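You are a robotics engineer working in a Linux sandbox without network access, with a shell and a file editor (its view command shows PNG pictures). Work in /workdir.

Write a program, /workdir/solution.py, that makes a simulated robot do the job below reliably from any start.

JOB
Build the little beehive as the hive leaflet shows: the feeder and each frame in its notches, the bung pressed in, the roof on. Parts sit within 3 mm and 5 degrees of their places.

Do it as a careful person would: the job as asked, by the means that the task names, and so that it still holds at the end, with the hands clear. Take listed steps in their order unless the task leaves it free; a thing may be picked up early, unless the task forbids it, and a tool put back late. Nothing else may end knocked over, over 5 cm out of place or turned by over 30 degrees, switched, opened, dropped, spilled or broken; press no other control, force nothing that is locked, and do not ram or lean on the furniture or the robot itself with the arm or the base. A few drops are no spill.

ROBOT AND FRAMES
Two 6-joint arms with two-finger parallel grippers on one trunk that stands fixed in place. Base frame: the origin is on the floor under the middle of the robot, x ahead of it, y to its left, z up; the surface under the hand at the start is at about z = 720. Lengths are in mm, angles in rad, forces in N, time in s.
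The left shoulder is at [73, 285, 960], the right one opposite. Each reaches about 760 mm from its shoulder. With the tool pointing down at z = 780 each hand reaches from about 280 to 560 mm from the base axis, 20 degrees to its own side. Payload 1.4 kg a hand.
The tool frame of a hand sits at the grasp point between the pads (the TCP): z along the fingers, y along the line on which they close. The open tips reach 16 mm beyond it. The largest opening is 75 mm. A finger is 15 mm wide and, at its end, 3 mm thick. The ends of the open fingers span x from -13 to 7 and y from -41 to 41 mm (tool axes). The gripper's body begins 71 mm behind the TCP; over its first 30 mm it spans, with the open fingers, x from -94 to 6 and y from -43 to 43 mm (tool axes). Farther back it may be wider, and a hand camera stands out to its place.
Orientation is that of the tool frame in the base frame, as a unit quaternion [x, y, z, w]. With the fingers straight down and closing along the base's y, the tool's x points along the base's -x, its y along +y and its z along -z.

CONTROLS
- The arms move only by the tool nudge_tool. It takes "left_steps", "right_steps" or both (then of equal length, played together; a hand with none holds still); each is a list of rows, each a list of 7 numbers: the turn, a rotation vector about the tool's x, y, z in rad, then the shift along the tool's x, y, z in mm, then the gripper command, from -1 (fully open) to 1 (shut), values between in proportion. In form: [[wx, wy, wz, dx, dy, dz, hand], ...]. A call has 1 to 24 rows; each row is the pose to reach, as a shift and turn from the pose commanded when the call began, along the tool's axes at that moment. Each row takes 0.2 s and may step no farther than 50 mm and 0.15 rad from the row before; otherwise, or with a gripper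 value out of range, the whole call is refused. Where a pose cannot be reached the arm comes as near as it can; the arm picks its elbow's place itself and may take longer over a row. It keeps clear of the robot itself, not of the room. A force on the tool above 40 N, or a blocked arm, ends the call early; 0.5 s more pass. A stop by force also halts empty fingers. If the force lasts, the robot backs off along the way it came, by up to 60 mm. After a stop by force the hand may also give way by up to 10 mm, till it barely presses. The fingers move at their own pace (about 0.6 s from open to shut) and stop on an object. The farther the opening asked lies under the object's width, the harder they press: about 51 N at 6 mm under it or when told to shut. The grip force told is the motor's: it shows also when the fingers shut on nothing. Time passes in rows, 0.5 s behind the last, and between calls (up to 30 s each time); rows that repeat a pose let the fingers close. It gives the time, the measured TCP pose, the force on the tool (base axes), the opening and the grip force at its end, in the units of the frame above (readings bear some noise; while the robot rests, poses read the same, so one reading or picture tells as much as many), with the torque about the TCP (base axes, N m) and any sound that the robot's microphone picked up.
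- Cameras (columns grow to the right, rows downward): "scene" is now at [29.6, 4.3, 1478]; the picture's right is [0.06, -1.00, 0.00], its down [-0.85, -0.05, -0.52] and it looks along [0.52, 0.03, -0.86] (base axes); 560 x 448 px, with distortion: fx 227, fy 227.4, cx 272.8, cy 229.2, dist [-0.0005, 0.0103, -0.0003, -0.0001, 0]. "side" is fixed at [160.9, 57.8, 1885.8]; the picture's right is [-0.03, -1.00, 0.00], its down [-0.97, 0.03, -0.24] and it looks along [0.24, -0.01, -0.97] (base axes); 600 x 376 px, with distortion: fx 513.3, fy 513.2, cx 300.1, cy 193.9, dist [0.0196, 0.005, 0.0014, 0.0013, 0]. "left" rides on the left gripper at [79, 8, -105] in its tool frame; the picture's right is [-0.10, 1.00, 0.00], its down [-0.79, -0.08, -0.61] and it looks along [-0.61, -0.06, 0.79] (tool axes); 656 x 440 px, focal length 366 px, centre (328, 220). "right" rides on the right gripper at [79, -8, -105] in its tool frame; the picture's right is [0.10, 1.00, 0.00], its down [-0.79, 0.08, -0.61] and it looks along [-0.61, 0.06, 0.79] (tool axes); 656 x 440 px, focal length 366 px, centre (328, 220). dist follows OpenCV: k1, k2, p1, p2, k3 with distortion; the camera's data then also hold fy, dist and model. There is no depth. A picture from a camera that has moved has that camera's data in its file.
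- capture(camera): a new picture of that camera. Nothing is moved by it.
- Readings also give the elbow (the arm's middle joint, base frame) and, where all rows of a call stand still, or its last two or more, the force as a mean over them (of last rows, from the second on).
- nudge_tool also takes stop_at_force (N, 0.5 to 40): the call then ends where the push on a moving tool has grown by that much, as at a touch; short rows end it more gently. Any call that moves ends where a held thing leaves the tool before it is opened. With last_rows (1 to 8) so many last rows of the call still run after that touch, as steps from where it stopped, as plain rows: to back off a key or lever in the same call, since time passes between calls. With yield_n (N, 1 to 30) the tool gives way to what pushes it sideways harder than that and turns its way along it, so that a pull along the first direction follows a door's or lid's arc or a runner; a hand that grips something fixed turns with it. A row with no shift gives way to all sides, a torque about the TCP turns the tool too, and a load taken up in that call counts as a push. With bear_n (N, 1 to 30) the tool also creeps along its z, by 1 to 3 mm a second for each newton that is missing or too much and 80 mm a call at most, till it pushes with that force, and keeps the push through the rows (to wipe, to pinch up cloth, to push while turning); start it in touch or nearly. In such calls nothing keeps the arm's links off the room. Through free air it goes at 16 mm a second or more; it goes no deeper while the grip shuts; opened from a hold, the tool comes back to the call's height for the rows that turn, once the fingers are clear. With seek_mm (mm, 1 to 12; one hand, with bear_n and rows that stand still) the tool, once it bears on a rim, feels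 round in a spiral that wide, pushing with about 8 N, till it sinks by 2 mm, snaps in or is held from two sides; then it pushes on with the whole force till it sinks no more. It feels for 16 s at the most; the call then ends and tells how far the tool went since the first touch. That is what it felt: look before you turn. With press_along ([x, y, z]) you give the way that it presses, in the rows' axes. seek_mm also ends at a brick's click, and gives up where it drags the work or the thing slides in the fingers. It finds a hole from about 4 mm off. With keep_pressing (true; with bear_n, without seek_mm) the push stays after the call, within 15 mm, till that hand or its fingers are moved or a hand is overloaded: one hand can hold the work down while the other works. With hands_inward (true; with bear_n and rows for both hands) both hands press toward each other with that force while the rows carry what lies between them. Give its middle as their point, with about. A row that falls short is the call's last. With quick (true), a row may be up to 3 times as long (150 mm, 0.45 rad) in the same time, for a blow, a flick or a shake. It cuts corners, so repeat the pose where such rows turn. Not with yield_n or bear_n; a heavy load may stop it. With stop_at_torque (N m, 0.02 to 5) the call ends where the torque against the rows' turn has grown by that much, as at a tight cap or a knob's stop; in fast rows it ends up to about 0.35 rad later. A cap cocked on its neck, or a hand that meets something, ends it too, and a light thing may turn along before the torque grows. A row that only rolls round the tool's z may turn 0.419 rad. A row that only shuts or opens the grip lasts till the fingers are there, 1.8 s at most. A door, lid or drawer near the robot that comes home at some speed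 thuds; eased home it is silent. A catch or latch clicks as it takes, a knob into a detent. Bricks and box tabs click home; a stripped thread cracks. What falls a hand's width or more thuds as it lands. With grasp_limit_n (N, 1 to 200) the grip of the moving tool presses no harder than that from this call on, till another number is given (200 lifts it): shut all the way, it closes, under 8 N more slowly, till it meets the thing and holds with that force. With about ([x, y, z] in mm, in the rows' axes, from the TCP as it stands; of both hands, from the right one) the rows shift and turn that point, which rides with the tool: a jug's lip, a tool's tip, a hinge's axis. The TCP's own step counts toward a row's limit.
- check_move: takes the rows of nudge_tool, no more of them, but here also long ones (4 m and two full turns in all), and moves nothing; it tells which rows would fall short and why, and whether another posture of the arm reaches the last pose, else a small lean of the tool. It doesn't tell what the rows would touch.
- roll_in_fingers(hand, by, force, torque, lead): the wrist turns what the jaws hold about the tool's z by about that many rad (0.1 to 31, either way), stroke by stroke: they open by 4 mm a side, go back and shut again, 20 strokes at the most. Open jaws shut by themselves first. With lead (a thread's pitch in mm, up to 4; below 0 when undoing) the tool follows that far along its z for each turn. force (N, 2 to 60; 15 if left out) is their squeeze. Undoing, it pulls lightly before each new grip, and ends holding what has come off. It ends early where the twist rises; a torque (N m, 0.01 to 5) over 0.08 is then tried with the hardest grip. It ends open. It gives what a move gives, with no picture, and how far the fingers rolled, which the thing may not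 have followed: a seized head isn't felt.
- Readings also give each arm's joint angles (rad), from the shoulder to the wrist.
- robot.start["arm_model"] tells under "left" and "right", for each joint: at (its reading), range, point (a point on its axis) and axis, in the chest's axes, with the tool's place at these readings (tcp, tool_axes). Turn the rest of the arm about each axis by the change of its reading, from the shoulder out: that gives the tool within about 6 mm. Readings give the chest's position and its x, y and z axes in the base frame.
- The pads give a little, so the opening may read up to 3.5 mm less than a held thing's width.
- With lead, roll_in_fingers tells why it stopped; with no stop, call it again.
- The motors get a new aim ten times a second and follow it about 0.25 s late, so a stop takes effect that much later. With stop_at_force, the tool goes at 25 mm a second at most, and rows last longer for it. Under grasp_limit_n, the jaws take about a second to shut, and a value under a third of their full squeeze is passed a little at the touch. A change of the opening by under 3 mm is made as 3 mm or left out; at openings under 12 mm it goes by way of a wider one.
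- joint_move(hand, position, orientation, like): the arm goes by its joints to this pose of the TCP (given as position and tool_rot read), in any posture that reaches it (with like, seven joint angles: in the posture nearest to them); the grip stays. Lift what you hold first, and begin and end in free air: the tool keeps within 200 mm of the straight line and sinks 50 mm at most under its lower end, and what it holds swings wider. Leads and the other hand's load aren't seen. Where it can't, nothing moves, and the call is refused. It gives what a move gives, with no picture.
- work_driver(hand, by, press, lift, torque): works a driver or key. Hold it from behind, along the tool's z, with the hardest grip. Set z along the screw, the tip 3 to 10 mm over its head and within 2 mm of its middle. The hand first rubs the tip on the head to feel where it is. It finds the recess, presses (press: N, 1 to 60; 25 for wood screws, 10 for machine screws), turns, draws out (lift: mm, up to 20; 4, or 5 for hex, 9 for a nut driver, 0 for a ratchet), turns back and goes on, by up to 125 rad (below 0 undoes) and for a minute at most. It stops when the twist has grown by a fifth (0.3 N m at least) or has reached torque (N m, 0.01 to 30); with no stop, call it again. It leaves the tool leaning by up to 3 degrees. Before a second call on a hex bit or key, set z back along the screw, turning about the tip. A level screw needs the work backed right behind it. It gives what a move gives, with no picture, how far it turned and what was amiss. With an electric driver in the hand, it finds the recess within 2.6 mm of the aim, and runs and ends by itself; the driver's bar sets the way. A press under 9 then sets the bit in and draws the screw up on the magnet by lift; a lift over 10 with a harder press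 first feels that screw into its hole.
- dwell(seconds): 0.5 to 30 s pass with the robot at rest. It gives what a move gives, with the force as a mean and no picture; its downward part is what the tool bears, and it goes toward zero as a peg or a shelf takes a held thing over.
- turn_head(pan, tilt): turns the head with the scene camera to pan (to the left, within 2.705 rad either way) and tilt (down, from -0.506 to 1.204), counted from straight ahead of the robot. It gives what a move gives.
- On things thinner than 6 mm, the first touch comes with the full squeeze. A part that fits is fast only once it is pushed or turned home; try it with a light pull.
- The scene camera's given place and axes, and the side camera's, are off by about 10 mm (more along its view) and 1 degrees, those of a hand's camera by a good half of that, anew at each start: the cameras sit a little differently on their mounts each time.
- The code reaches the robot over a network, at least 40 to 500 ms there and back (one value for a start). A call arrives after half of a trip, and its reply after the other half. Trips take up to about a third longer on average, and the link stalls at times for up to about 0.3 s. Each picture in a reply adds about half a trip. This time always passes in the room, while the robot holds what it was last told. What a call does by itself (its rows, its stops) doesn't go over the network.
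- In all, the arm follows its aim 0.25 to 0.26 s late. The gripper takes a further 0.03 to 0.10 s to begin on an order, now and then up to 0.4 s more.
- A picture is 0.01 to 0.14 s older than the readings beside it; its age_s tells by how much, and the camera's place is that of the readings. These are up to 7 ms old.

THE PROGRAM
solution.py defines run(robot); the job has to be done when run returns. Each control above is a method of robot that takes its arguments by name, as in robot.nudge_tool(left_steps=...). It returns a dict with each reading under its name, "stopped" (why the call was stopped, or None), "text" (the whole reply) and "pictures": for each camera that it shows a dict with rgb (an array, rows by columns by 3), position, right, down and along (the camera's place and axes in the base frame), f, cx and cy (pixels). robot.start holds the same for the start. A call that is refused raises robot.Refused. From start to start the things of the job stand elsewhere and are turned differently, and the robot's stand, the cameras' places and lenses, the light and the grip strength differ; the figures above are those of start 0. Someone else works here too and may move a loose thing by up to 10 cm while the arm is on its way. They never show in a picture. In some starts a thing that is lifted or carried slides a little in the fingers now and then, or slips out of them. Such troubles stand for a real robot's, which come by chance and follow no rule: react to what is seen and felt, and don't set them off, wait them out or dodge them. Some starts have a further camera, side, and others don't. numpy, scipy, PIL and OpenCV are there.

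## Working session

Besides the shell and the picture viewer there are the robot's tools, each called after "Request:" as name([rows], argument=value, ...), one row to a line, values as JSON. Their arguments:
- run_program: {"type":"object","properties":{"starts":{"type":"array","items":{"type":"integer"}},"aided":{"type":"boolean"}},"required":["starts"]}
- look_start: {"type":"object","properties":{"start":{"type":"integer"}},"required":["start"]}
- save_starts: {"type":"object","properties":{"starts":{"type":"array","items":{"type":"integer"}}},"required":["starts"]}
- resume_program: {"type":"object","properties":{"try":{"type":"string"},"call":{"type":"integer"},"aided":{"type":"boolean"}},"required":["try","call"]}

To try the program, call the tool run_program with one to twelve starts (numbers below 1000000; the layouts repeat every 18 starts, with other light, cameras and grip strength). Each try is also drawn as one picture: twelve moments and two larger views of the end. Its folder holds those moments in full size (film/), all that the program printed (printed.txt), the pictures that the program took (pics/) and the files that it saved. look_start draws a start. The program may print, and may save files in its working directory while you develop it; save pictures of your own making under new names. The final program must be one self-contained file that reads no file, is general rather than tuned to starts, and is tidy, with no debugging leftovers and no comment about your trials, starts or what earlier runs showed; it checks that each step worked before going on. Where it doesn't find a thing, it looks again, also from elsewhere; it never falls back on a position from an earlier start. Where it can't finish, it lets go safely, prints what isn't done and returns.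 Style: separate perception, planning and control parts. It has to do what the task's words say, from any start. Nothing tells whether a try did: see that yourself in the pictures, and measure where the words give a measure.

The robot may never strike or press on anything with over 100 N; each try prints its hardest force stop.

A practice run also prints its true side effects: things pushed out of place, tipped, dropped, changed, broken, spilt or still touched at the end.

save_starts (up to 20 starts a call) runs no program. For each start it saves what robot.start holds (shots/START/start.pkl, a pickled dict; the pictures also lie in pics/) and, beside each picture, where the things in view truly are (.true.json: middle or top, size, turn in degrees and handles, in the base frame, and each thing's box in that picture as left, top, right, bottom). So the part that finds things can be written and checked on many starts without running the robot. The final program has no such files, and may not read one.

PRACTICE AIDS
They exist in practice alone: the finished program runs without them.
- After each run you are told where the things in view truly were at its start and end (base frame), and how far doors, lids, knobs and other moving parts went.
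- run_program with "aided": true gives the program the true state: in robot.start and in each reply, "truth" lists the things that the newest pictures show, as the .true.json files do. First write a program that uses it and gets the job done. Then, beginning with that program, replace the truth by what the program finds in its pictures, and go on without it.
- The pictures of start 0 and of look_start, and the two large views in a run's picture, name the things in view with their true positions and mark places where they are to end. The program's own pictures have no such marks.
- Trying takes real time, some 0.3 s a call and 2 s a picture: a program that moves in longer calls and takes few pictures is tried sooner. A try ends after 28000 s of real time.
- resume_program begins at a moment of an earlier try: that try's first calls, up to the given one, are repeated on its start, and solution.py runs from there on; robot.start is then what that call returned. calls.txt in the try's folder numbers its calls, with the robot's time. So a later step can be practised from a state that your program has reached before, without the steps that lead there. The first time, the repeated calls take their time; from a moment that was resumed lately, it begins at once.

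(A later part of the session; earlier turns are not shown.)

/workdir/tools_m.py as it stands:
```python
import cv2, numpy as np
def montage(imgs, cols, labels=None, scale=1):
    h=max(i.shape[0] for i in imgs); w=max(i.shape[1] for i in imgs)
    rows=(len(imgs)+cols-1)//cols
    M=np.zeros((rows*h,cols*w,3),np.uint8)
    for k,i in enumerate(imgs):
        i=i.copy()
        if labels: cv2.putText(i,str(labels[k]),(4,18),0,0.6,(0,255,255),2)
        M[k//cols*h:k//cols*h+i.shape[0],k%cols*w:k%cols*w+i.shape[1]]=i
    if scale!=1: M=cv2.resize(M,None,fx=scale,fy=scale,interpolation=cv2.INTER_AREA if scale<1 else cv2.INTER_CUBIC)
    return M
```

View /workdir/start0/pics/000_scene.png

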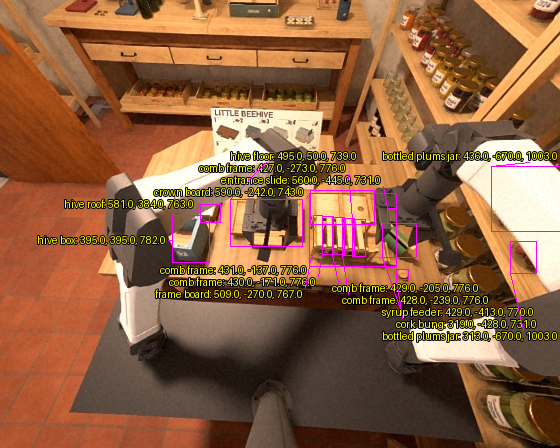

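```bash
cd /workdir && ls -t v | head -80; cat runs/013_start3/log.txt | tail -60; cat shots/0/pics/000_scene.true.json | head -c 3000
```

```text
ps.txt
src_old1
o.png
b.png
a.png
t.py
config.py
m0.txt
truth18.pkl
flag.py
o2.txt
o1.txt
s35.png
s33.png
s24.png
s30.png
s21.png
s20.png
s29.png
s26.png
W2.pkl
W1.pkl
W0.pkl
cal_left.pkl
boxT.pkl
c.png
truth.txt
side2.png
scene2.png
side1.png
scene1.png
side0.png
scene0.png
  line_up True [ 0.6 52.3] call 119
PRINT the right fingers met something on their way to the bung
PLAN bung ['r w32 t20'] 0.8
  go right [ 228.8 -445.5  794.7] call 122
shot 39 right call 123 t 181 real 824 cpu 30 mem 176
   see rack False 0.56 n224 [ 1.1 -0.1  0.7  0.1 -0.1  0.1]
   see bung True 0.80 n88 [-0.8  0.  -0.6  0.6  0.2  0.3]
  line_up True [ 1.3 55.6] call 124
PRINT the right fingers met something on their way to the bung
PLAN bung ['r w32 t20'] 0.8
  go right [ 229.2 -445.8  793.8] call 127
shot 40 right call 128 t 188 real 852 cpu 33 mem 176
   see rack False 0.52 n223 [-0.6 -0.6  0.4  0.1  0.   0. ]
   see bung True 0.79 n88 [0.2 0.7 0.2 0.  0.1 0.3]
  line_up True [ 1.1 54.3] call 129
PRINT the right fingers met something on their way to the bung
PLAN bung ['r w32 t20'] 0.8
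  go right [ 228.2 -446.7  794. ] call 132
shot 41 right call 133 t 196 real 879 cpu 36 mem 176
   see rack False 0.57 n224 [ 1.9 -1.4  0.2  0.1 -0.1 -0.1]
   see bung True 0.80 n88 [-0.1  0.3 -0.1 -0.1 -0.1  0.3]
  line_up True [ 1.  54.2] call 134
PRINT the right fingers met something on their way to the bung
PLAN bung ['r w32 t20'] 0.8
  go right [ 230.7 -448.4  794.8] call 137
shot 42 right call 138 t 203 real 906 cpu 38 mem 176
   see rack False 0.50 n220 [-0.7 -0.7  0.1  0.1  0.1  0.1]
   see bung True 0.79 n90 [ 0.4 -0.5 -0.  -0.3 -0.3  0. ]
  line_up True [ 0.4 52.9] call 140
PRINT the right fingers met something on their way to the bung
PLAN bung ['r w32 t20'] 0.8
  go right [ 229.4 -446.9  794.5] call 143
shot 43 right call 144 t 211 real 937 cpu 41 mem 176
   see rack False 0.59 n225 [ 1.6 -1.2 -0.3  0.   0.1 -0.1]
   see bung True 0.82 n88 [-0.3  0.5 -0.3  0.3  0.3  0.1]
  line_up True [ 0.4 54. ] call 145
PRINT the right fingers met something on their way to the bung
PLAN bung ['r w32 t20'] 0.8
  go right [ 230.1 -447.7  794.4] call 148
shot 44 right call 149 t 218 real 962 cpu 43 mem 176
   see rack False 0.59 n220 [ 1.3 -0.2  0.7  0.2 -0.2  0.1]
   see bung True 0.82 n89 [-0.2 -1.   0.2 -0.2  0.1  0.4]
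  line_up True [ 1.  54.2] call 150
PRINT the right fingers met something on their way to the bung
PLAN bung ['r w32 t20'] 0.8
  go right [ 229.9 -447.   794.9] call 153
shot 45 right call 154 t 225 real 986 cpu 46 mem 176
   see rack False 0.57 n224 [ 1.9  0.   0.6  0.3 -0.1  0.1]
   see bung True 0.80 n89 [ 0.2 -0.2  0.1  0.1 -0.1  0.2]
  line_up True [ 1.3 54.3] call 155
PRINT the right fingers met something on their way to the bung
PLAN bung ['r w32 t20'] 0.8
  go right [ 229.7 -446.2  794.8] call 158
shot 46 right call 159 t 232 real 1011 cpu 49 mem 176
   see rack False 0.59 n227 [ 1.7  0.2 -0.   0.3 -0.   0.2]
   see bung True 0.83 n89 [ 0.1 -0.3  0.3 -0.1 -0.1  0.3]
  line_up True [ 0.2 54.8] call 160
PRINT the right fingers met something on their way to the bung
PRINT Not done: bung
  go right [ 261.4 -306.6 1101.6] call 163
{"time_s": 0.0, "things": [{"name": "hive box", "centre": [395.0, 395.0, 782.0], "size": [244.0, 142.0, 105.0], "yaw": -93.0, "tilt": 0, "foot_top_z": [730.0, 835.0], "box": [172, 215, 209, 262]}, {"name": "entrance slide", "centre": [560.0, -445.0, 731.0], "size": [66.0, 24.0, 76.0], "yaw": -170.0, "tilt": 62, "foot_top_z": [702.0, 760.0], "box": [387, 208, 396, 223]}, {"name": "comb frame", "centre": [431.0, -137.0, 776.0], "size": [18.0, 119.0, 81.0], "yaw": -92.0, "tilt": 0, "foot_top_z": [736.0, 817.0], "box": [313, 215, 322, 253]}, {"name": "comb frame", "centre": [430.0, -171.0, 776.0], "size": [18.0, 119.0, 81.0], "yaw": -92.0, "tilt": 0, "foot_top_z": [736.0, 817.0], "box": [322, 216, 333, 254]}, {"name": "comb frame", "centre": [429.0, -205.0, 776.0], "size": [18.0, 119.0, 81.0], "yaw": -92.0, "tilt": 0, "foot_top_z": [736.0, 817.0], "box": [332, 217, 344, 254]}, {"name": "comb frame", "centre": [428.0, -239.0, 776.0], "size": [18.0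, 119.0, 81.0], "yaw": -92.0, "tilt": 0, "foot_top_z": [736.0, 817.0], "box": [342, 218, 354, 255]}, {"name": "comb frame", "centre": [427.0, -273.0, 776.0], "size": [18.0, 119.0, 81.0], "yaw": -92.0, "tilt": 0, "foot_top_z": [736.0, 817.0], "box": [352, 219, 365, 256]}, {"name": "syrup feeder", "centre": [429.0, -413.0, 770.0], "size": [24.0, 119.0, 81.0], "yaw": -54.0, "tilt": 0, "foot_top_z": [730.0, 811.0], "box": [382, 223, 416, 257]}, {"name": "crown board", "centre": [590.0, -242.0, 743.0], "size": [244.0, 133.0, 26.0], "yaw": -92.0, "tilt": 0, "foot_top_z": [730.0, 756.0], "box": [310, 190, 374, 224]}, {"name": "hive roof", "centre": [581.0, 384.0, 763.0], "size": [264.0, 153.0, 66.0], "yaw": -93.0, "tilt": 0, "foot_top_z": [730.0, 796.0], "box": [200, 204, 220, 222]}, {"name": "cork bung", "centre": [319.0, -428.0, 731.0], "size": [32.0, 32.0, 23.0], "yaw": 175.0, "tilt": 0, "foot_top_z": [720.0, 743.0], "box": [396, 269, 408, 279]}, {"name": "hive floor", "centre": [495.0, 50.0, 739.0], "size": [266.0, 194.0, 38.0], "yaw": -90.0, "tilt": 0, "foot_top_z": [720.0, 758.0], "box": [230, 199, 302, 246]}, {"name": "frame board", "centre": [509.0, -270.0, 767.0], "size": [310.0, 300.0, 95.0], "yaw": -92.0, "tilt": 0, "foot_top_z": [720.0, 815.0], "box": [309, 193, 396, 266]}, {"name": "bottled plums jar", "centre": [313.0, -670.0, 1003.0], "size": [98.0, 98.0, 166.0], "yaw": -176.0, "tilt": 0, "foot_top_z": [920.0, 1086.0], "box": [510, 241, 536, 273]}, {"name": "bottled plums jar", "centre": [436.0, -670.0, 1003.0], "size": [98.0, 98.0, 166.0], "yaw": 168.0, "tilt": 0, "foot_top_z": [920.0, 1086.0], "box": [491, 166, 567, 231]}]}
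```

```bash
cd /workdir && cat runs/013_start3/log.txt | head -150; cat mont.py crop.py | head -40; ls pics | head; ls runs/005_start0/ runs/005_start0/pics | head -60
```

```text
LAYOUT 3 ['box', 'feeder', 'crown', 'bung']
  go left [ 267.1  300.  1102.8] call 1
  go right [ 266.6 -300.2 1101.3] call 2
  go right [267.9 -62.9 963.6] call 3
shot 1 right call 4 t 7 real 20 cpu 1 mem 118
   spot floor True
  go right [ 198.2 -212.8  999.4] call 5
shot 2 right call 6 t 11 real 34 cpu 3 mem 175
   see rack True 0.75 n736 [ 1.3 -1.4 -1.1 -0.5  0.1  0.5]
  go right [ 263.8 -300.5 1100.6] call 7
  go left [254.2 144.4 962.8] call 8
shot 3 left call 9 t 16 real 49 cpu 4 mem 175
   spot floor True
  go left [187.2 444.2 984. ] call 10
shot 4 left call 11 t 21 real 66 cpu 6 mem 176
   see box True 0.80 n793 [ 9.6 -1.5 -2.3 -0.2 -1.  -0.4]
PLAN box ['l w13 t0'] 0.0
  go left [353.9 453.1 861.4] call 12
shot 5 left call 13 t 24 real 78 cpu 6 mem 176
   see box True 0.82 n677 [ 1.1 -0.1  0.8  0.3 -0.2 -0.2]
  line_up True [ 0.9 46.5] call 14
  line_up True [ 1.2 -0.1] call 16
  fingers left 0 13.8 58.2 [-1.6, -1.0, 0.4]
shot 6 left call 20 t 34 real 118 cpu 7 mem 176
   see box True 0.78 n309 [-0.2 -1.3  0.2  0.   0.2 -0. ]
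PLAN box ['l w13 t0'] 0.0
  go left [353.5  52.5 854.1] call 23
  go right [260.6 -93.3 896. ] call 24
shot 7 left call 25 t 47 real 187 cpu 8 mem 176
   see floor True 0.62 n97 [-0.1 -0.   0.4  0.  -0.1 -0. ]
   see box True 0.80 n309 [-0.1  0.1  0.1  0.   0.1 -0.1]
shot 8 right call 26 t 47 real 194 cpu 8 mem 176
   see floor True 0.80 n462 [-0.9 -0.4 -0.2 -0.2  0.1 -0.1]
   see box True 0.80 n512 [ 0.1  0.9 -0.2  0.2 -0.1 -0.1]
  line_up True [ 1.4 25.9] call 28
  line_up True [ 1.5 23.5] call 29
shot 9 left call 30 t 52 real 215 cpu 9 mem 176
   see floor True 0.79 n90 [ 0.   0.2 -0.2  0.   0.   0. ]
   see box True 0.82 n308 [-0.  -0.2 -0.  -0.   0.  -0. ]
shot 10 right call 31 t 52 real 220 cpu 9 mem 176
   see floor True 0.79 n449 [-0.2 -0.1  0.2 -0.   0.   0. ]
   see box True 0.79 n497 [ 0.2  0.6 -0.1  0.1 -0.  -0.1]
  line_up True [ 0.9 22.3] call 32
shot 11 left call 34 t 57 real 243 cpu 10 mem 176
   see floor True 0.83 n47 [ 0.6  0.2 -0.   0.2 -0.2 -0.2]
   see box True 0.82 n308 [-0.1 -0.5 -0.1 -0.2  0.   0. ]
shot 12 right call 35 t 57 real 250 cpu 10 mem 176
   see floor True 0.79 n423 [-0.1 -0.4  0.  -0.   0.  -0. ]
   see box True 0.81 n430 [-0.  -0.4  0.6  0.3 -0.3 -0.4]
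  misfit box [1.5 0.9] sd [0.2 0.3 0.3 0.1 0.1 0.1] [-0.9 -1.3 30.5]
  fingers left 41.9 41.7 0.0 [0.9, -0.3, -1.8]
shot 13 left call 38 t 62 real 269 cpu 11 mem 176
   see floor True 0.74 n38 [ 0.5  0.2  0.1  0.  -0.1  0. ]
   see box True 0.82 n675 [ 0.9  0.3 -0.2 -0.1 -0.4  0.2]
shot 14 right call 39 t 62 real 273 cpu 11 mem 176
   see floor True 0.81 n425 [ 0.  -0.3 -0.  -0.   0.  -0. ]
   see box True 0.82 n614 [-0.4  0.3 -0.4  0.   0.  -0.1]
  misfit box [1.  0.1] sd [0.2 0.2 0.2 0.1 0.1 0.1] [-0.3 -0.9 29.9]
PLAN feeder ['r w18 t10'] 0.6
  go left [ 264.2  303.6 1107.9] call 40
  go right [ 321.9 -294.7  869. ] call 42
shot 15 right call 43 t 71 real 302 cpu 12 mem 176
   see rack True 0.74 n393 [-2.9 -2.1 -1.2 -0.5  0.4  0.1]
   see feeder True 0.76 n154 [ 0.3 -0.4 -1.6  3.5 -0.4  0.2]
  line_up True [ 0.9 31.5] call 46
  line_up True [ 0.6 -1. ] call 48
  fingers right 0 17.4 58.0 [0.3, -0.6, 0.2]
shot 16 right call 52 t 83 real 365 cpu 12 mem 176
   see feeder True 0.76 n174 [-1.2 -0.8  1.4 -2.9  0.8  0.1]
PLAN feeder ['r w18 t11'] 0.4
  go right [414.9 -37.4 935.9] call 54
  go left [319.9  51.1 928.6] call 55
shot 17 right call 56 t 91 real 412 cpu 13 mem 176
   see box True 0.84 n466 [ 0.3 -0.6 -0.4  0.1  0.1  0.2]
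   see feeder True 0.81 n172 [-0.   0.1  0.1 -0.1 -0.1 -0.2]
shot 18 left call 57 t 91 real 418 cpu 13 mem 176
   see box True 0.80 n496 [ 0.4 -1.   0.9 -0.1  0.2  0.1]
   see feeder True 0.71 n207 [ 0.6  0.5 -0.7  0.  -0.1 -0.2]
  line_up True [ 1.5 88.9] call 57
  line_up True [ 1.4 28.8] call 58
shot 19 right call 59 t 94 real 434 cpu 14 mem 176
   see box True 0.83 n489 [ 0.5  0.4 -0.1  0.1 -0.   0.1]
   see feeder True 0.83 n144 [ 0.  -0.1  0.2  0.  -0.2 -0. ]
shot 20 left call 60 t 94 real 441 cpu 14 mem 176
   see box True 0.81 n460 [-0.1 -0.1  0.2  0.   0.  -0. ]
   see feeder True 0.75 n169 [ 0.3  0.4 -0.8  0.  -0.2  0. ]
  line_up True [ 0.5 24.8] call 62
shot 21 right call 64 t 100 real 471 cpu 15 mem 176
   see box True 0.79 n410 [ 0.4  0.2 -0.2  0.1  0.  -0. ]
   see feeder True 0.90 n106 [-0.2 -0.1  0.4  0.   0.4  0. ]
shot 22 left call 65 t 100 real 478 cpu 15 mem 176
   see box True 0.80 n469 [0. 0. 0. 0. 0. 0.]
   see feeder True 0.76 n90 [ 0.8  0.6 -0.5 -0.1 -0.3  0.1]
  misfit feeder [0.3 0.9] sd [0.3 0.2 0.2 0.2 0.1 0.1] [  0.2 -84.6  92.8]
  fingers right 27.0 27.3 0.0 [-0.6, 0.0, -0.4]
shot 23 right call 68 t 105 real 495 cpu 16 mem 176
   see box True 0.84 n536 [-0.2  0.6  0.1  0.1 -0.   0.1]
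   see feeder True 0.74 n205 [-0.4 -0.3  0.2 -0.   0.2  0.2]
shot 24 left call 69 t 105 real 499 cpu 16 mem 176
   see box True 0.80 n505 [-0.  -0.   0.1  0.1  0.   0. ]
   see feeder True 0.76 n146 [ 0.6  0.3 -0.1 -0.2 -0.3  0. ]
  misfit feeder [0.5 0.9] sd [0.3 0.2 0.2 0.2 0.2 0.1] [  0.3 -84.7  92.6]
PLAN crown ['r w13 t20'] 1.2
  go left [ 266.8  301.6 1101.5] call 70
  go right [ 475.1 -229.1  815.2] call 72
shot 25 right call 73 t 114 real 523 cpu 17 mem 176
   see crown True 0.72 n334 [ 0.6 -3.4 -1.4  0.3 -0.6  0. ]
  line_up True [ 0.6 30.2] call 75
  line_up True [ 0.2 -0.1] call 77
  fingers right 0 13.5 58.2 [-2.3, 0.3, 0.5]
shot 26 right call 81 t 124 real 570 cpu 17 mem 176
   see crown True 0.70 n219 [-0.2 -0.3  0.6 -0.2 -0.1  0. ]
PLAN crown ['r w13 t19'] 0.7
  go right [416.3  50.3 905.9] call 83
  go left [239.3 153.6 994.8] call 84
shot 27 right call 85 t 132 real 616 cpu 19 mem 176
   see box True 0.79 n22 [ 1.5  0.1  1.5  0.1 -0.2  0. ]
   see crown True 0.68 n290 [-0.3 -0.1  1.1 -0.3  0.5 -0.3]
shot 28 left call 86 t 132 real 622 cpu 19 mem 176
   see box True 0.84 n277 [ 1.8 -0.1 -0.3  0.   0.   0.3]
   see crown True 0.69 n391 [-0.6 -0.2  0.6 -0.1 -0.3 -0. ]
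  line_up True [ 2.9 24.1] call 86
  line_up True [0.8 7.6] call 88
shot 29 right call 89 t 136 real 638 cpu 19 mem 176
   see box None 0.84 n10 [ 0.2  0.   0.1  0.  -0.  -0. ]
   see crown True 0.67 n289 [ 0.  -0.1  0.1  0.   0.  -0.1]
shot 30 left call 90 t 136 real 642 cpu 20 mem 176
   see box True 0.82 n261 [0.2 0.  0.2 0.1 0.  0. ]
   see crown True 0.68 n391 [-0.3  0.1 -0.6 -0.1 -0.1  0. ]
  line_up True [0.8 5.9] call 92
shot 31 right call 94 t 141 real 664 cpu 20 mem 176
   see box None 0.00 n0 [ 0.  0. -0.  0.  0.  0.]
   see crown True 0.72 n290 [-0.1 -0.   0.1  0.   0.1  0.1]
shot 32 left call 95 t 141 real 669 cpu 20 mem 176
   see box True 0.87 n180 [ 0.1 -0.  -0.1  0.   0.   0. ]
   see crown True 0.63 n394 [-0.6  0.8  0.1 -0.  -0.2  0. ]
  misfit crown [1.5 2.1] sd [0.4 0.3 0.3 0.1 0.1 0.1] [ -1.5   0.2 106.9]
shot 33 right call 97 t 144 real 682 cpu 21 mem 176
   see box None 0.95 n16 [ 0.4  0.5  0.1  0.1 -0.1 -0.1]
   see crown True 0.71 n289 [-0.1 -0.   0.1 -0.   0.1  0. ]
shot 34 left call 98 t 144 real 689 cpu 21 mem 176
   see box True 0.78 n180 [ 0.   0.  -0.1 -0.   0.   0.1]
   see crown True 0.68 n388 [-0.6  0.8  0.2 -0.2 -0.3  0. ]
  misfit crown [0.7 0.9] sd [0.4 0.3 0.3 0.1 0.2 0.1] [ -0.3   0.6 105.5]
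  fingers right 37.4 37.5 0.0 [-1.5, -1.5, 0.6]
shot 35 right call 101 t 148 real 706 cpu 22 mem 176
   see box None 0.00 n0 [ 0.  0. -0.  0.  0.  0.]
   see crown True 0.72 n354 [ 0.3  0.8 -1.2  0.1 -0.3  0.6]
shot 36 left call 102 t 148 real 710 cpu 22 mem 176
   see box True 0.81 n158 [ 0.1 -0.1 -0.1 -0.   0.   0.1]
import sys,glob,os
from tools_m import *
# usage: mont.py out cols scale files...
out,cols,scale=sys.argv[1],int(sys.argv[2]),float(sys.argv[3]); F=sys.argv[4:]
def ld(f):
    i=cv2.imread(f)
    return np.ascontiguousarray(i[::-1,::-1]) if i.shape[1]==656 and not os.environ.get('NOFLIP') else i
cv2.imwrite('v/'+out+'.png',montage([ld(f) for f in F],cols,[os.path.basename(f)[:-4] for f in F],scale))
import sys,cv2,numpy as np
from tools_m import montage
# crop.py out cols scale  file x y w h ...   (coords in flipped picture)
out,cols,sc=sys.argv[1],int(sys.argv[2]),float(sys.argv[3]); A=sys.argv[4:]; I=[]
for k in range(0,len(A),5):
    i=cv2.imread(A[k]); 
    if i.shape[1]==656: i=i[::-1,::-1]
    x,y,w,h=map(int,A[k+1:k+5]); c=cv2.resize(np.ascontiguousarray(i[y:y+h,x:x+w]),None,fx=sc,fy=sc,interpolation=cv2.INTER_CUBIC)
    I.append((255*(c/255.)**0.8).astype(np.uint8))
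cv2.imwrite('v/'+out+'.png',montage(I,cols))
runs/005_start0/:
box1.pkl
box1.png
box2.pkl
box2.png
box3.pkl
box3.png
box4.pkl
box4.png
box5.pkl
box5.png
box6.pkl
box6.png
box7.pkl
box7.png
bung0.pkl
bung0.png
bung1.pkl
bung1.png
calls.txt
feeder0.pkl
feeder0.png
feeder1.pkl
feeder1.png
feeder2.pkl
feeder2.png
feeder3.pkl
feeder3.png
film
film.png
floor1.pkl
floor1.png
floor2.pkl
floor2.png
floor3.pkl
floor3.png
floor5.pkl
floor5.png
pics
printed.txt
rack1.pkl
rack1.png
rack2.pkl
rack2.png
rack3.pkl
rack3.png
rack4.pkl
rack4.png
rack5.pkl
rack5.png
roof1.pkl
roof1.png
roof2.pkl
roof2.png
roof3.pkl
roof3.png
scene0.pkl
scene0.png
solution.py
```

```bash
cd /workdir && ls runs/005_start0/*.png runs/003_start0/*.png runs/002*/*.png; python mont.py a 3 1.0 runs/005_start0/bung0.png runs/005_start0/bung1.png runs/005_start0/roof1.png runs/005_start0/roof2.png runs/005_start0/roof3.png runs/005_start0/floor1.png
```

```text
runs/003_start0/film.png
runs/003_start0/leaf0.png
runs/003_start0/leaf1.png
runs/003_start0/leaf10.png
runs/003_start0/leaf2.png
runs/003_start0/leaf3.png
runs/003_start0/leaf4.png
runs/003_start0/leaf5.png
runs/003_start0/leaf6.png
runs/003_start0/leaf7.png
runs/003_start0/leaf8.png
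runs/003_start0/leaf9.png
runs/005_start0/box1.png
runs/005_start0/box2.png
runs/005_start0/box3.png
runs/005_start0/box4.png
runs/005_start0/box5.png
runs/005_start0/box6.png
runs/005_start0/box7.png
runs/005_start0/bung0.png
runs/005_start0/bung1.png
runs/005_start0/feeder0.png
runs/005_start0/feeder1.png
runs/005_start0/feeder2.png
runs/005_start0/feeder3.png
runs/005_start0/film.png
runs/005_start0/floor1.png
runs/005_start0/floor2.png
runs/005_start0/floor3.png
runs/005_start0/floor5.png
runs/005_start0/rack1.png
runs/005_start0/rack2.png
runs/005_start0/rack3.png
runs/005_start0/rack4.png
runs/005_start0/rack5.png
runs/005_start0/roof1.png
runs/005_start0/roof2.png
runs/005_start0/roof3.png
runs/005_start0/scene0.pngls: cannot access 'runs/002*/*.png': No such file or directory
```

View /workdir/v/a.png

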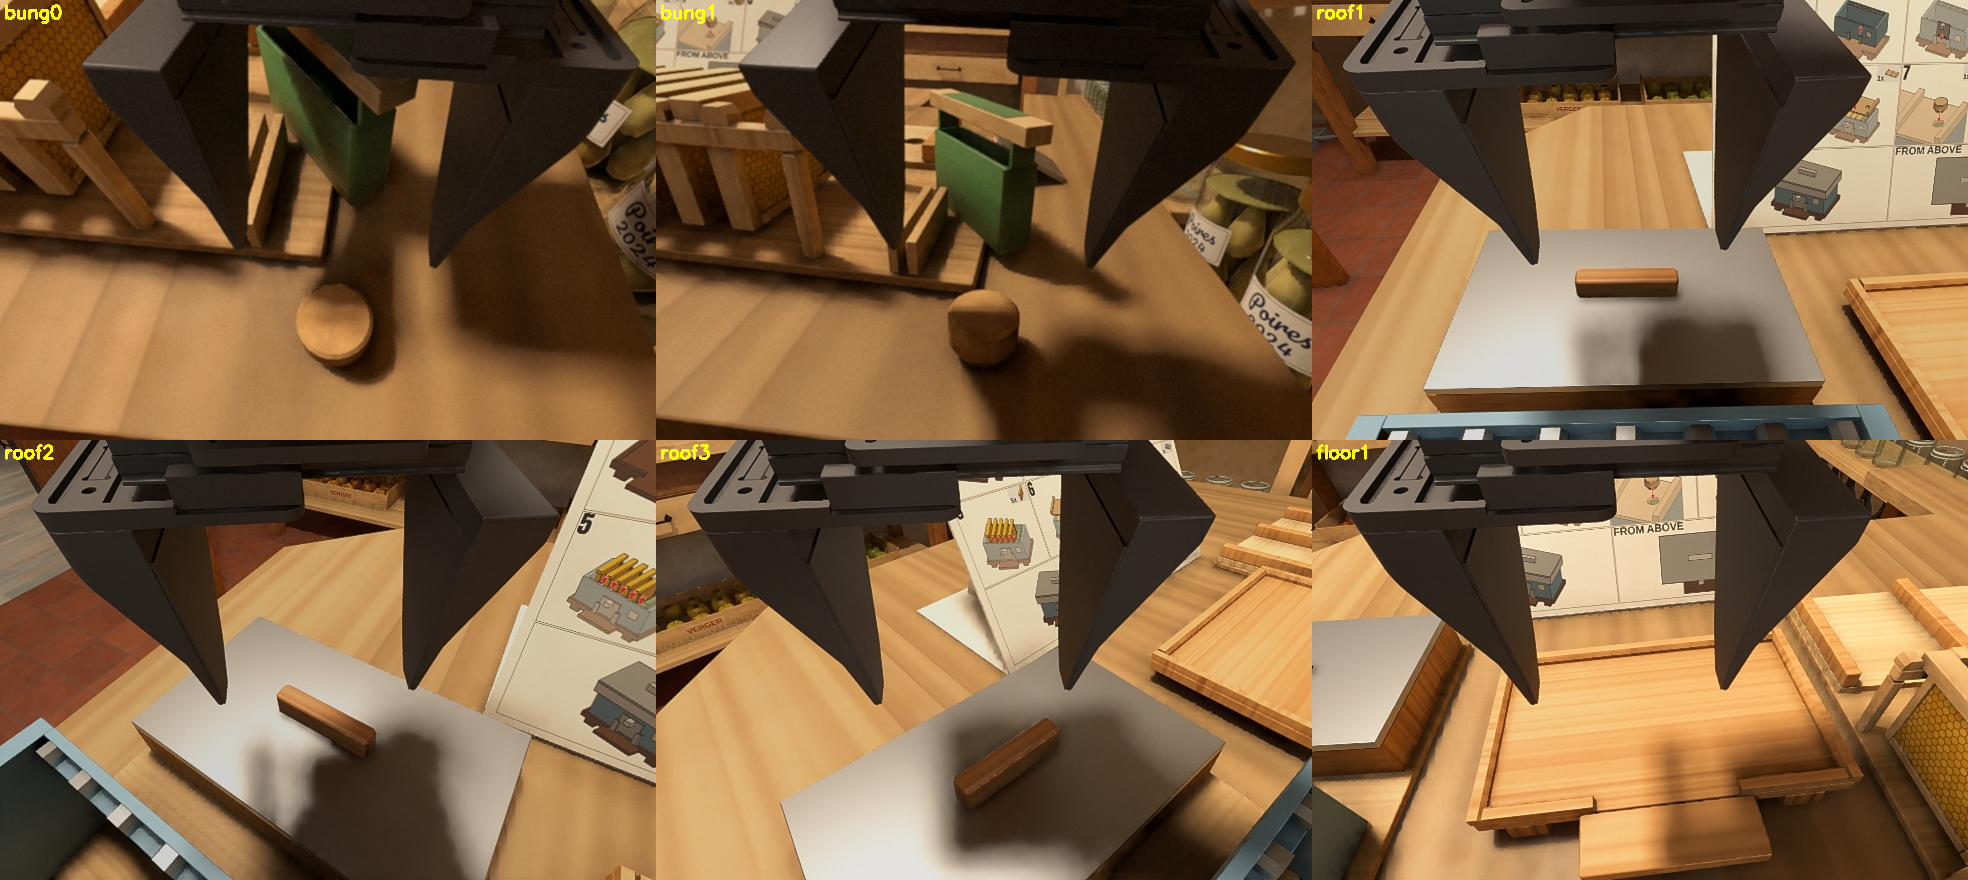

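```bash
cd /workdir && python mont.py a 3 1.0 runs/003_start0/leaf{2,3,4,5,6,7,8,9,10}.png
```

```text
(no output)
```

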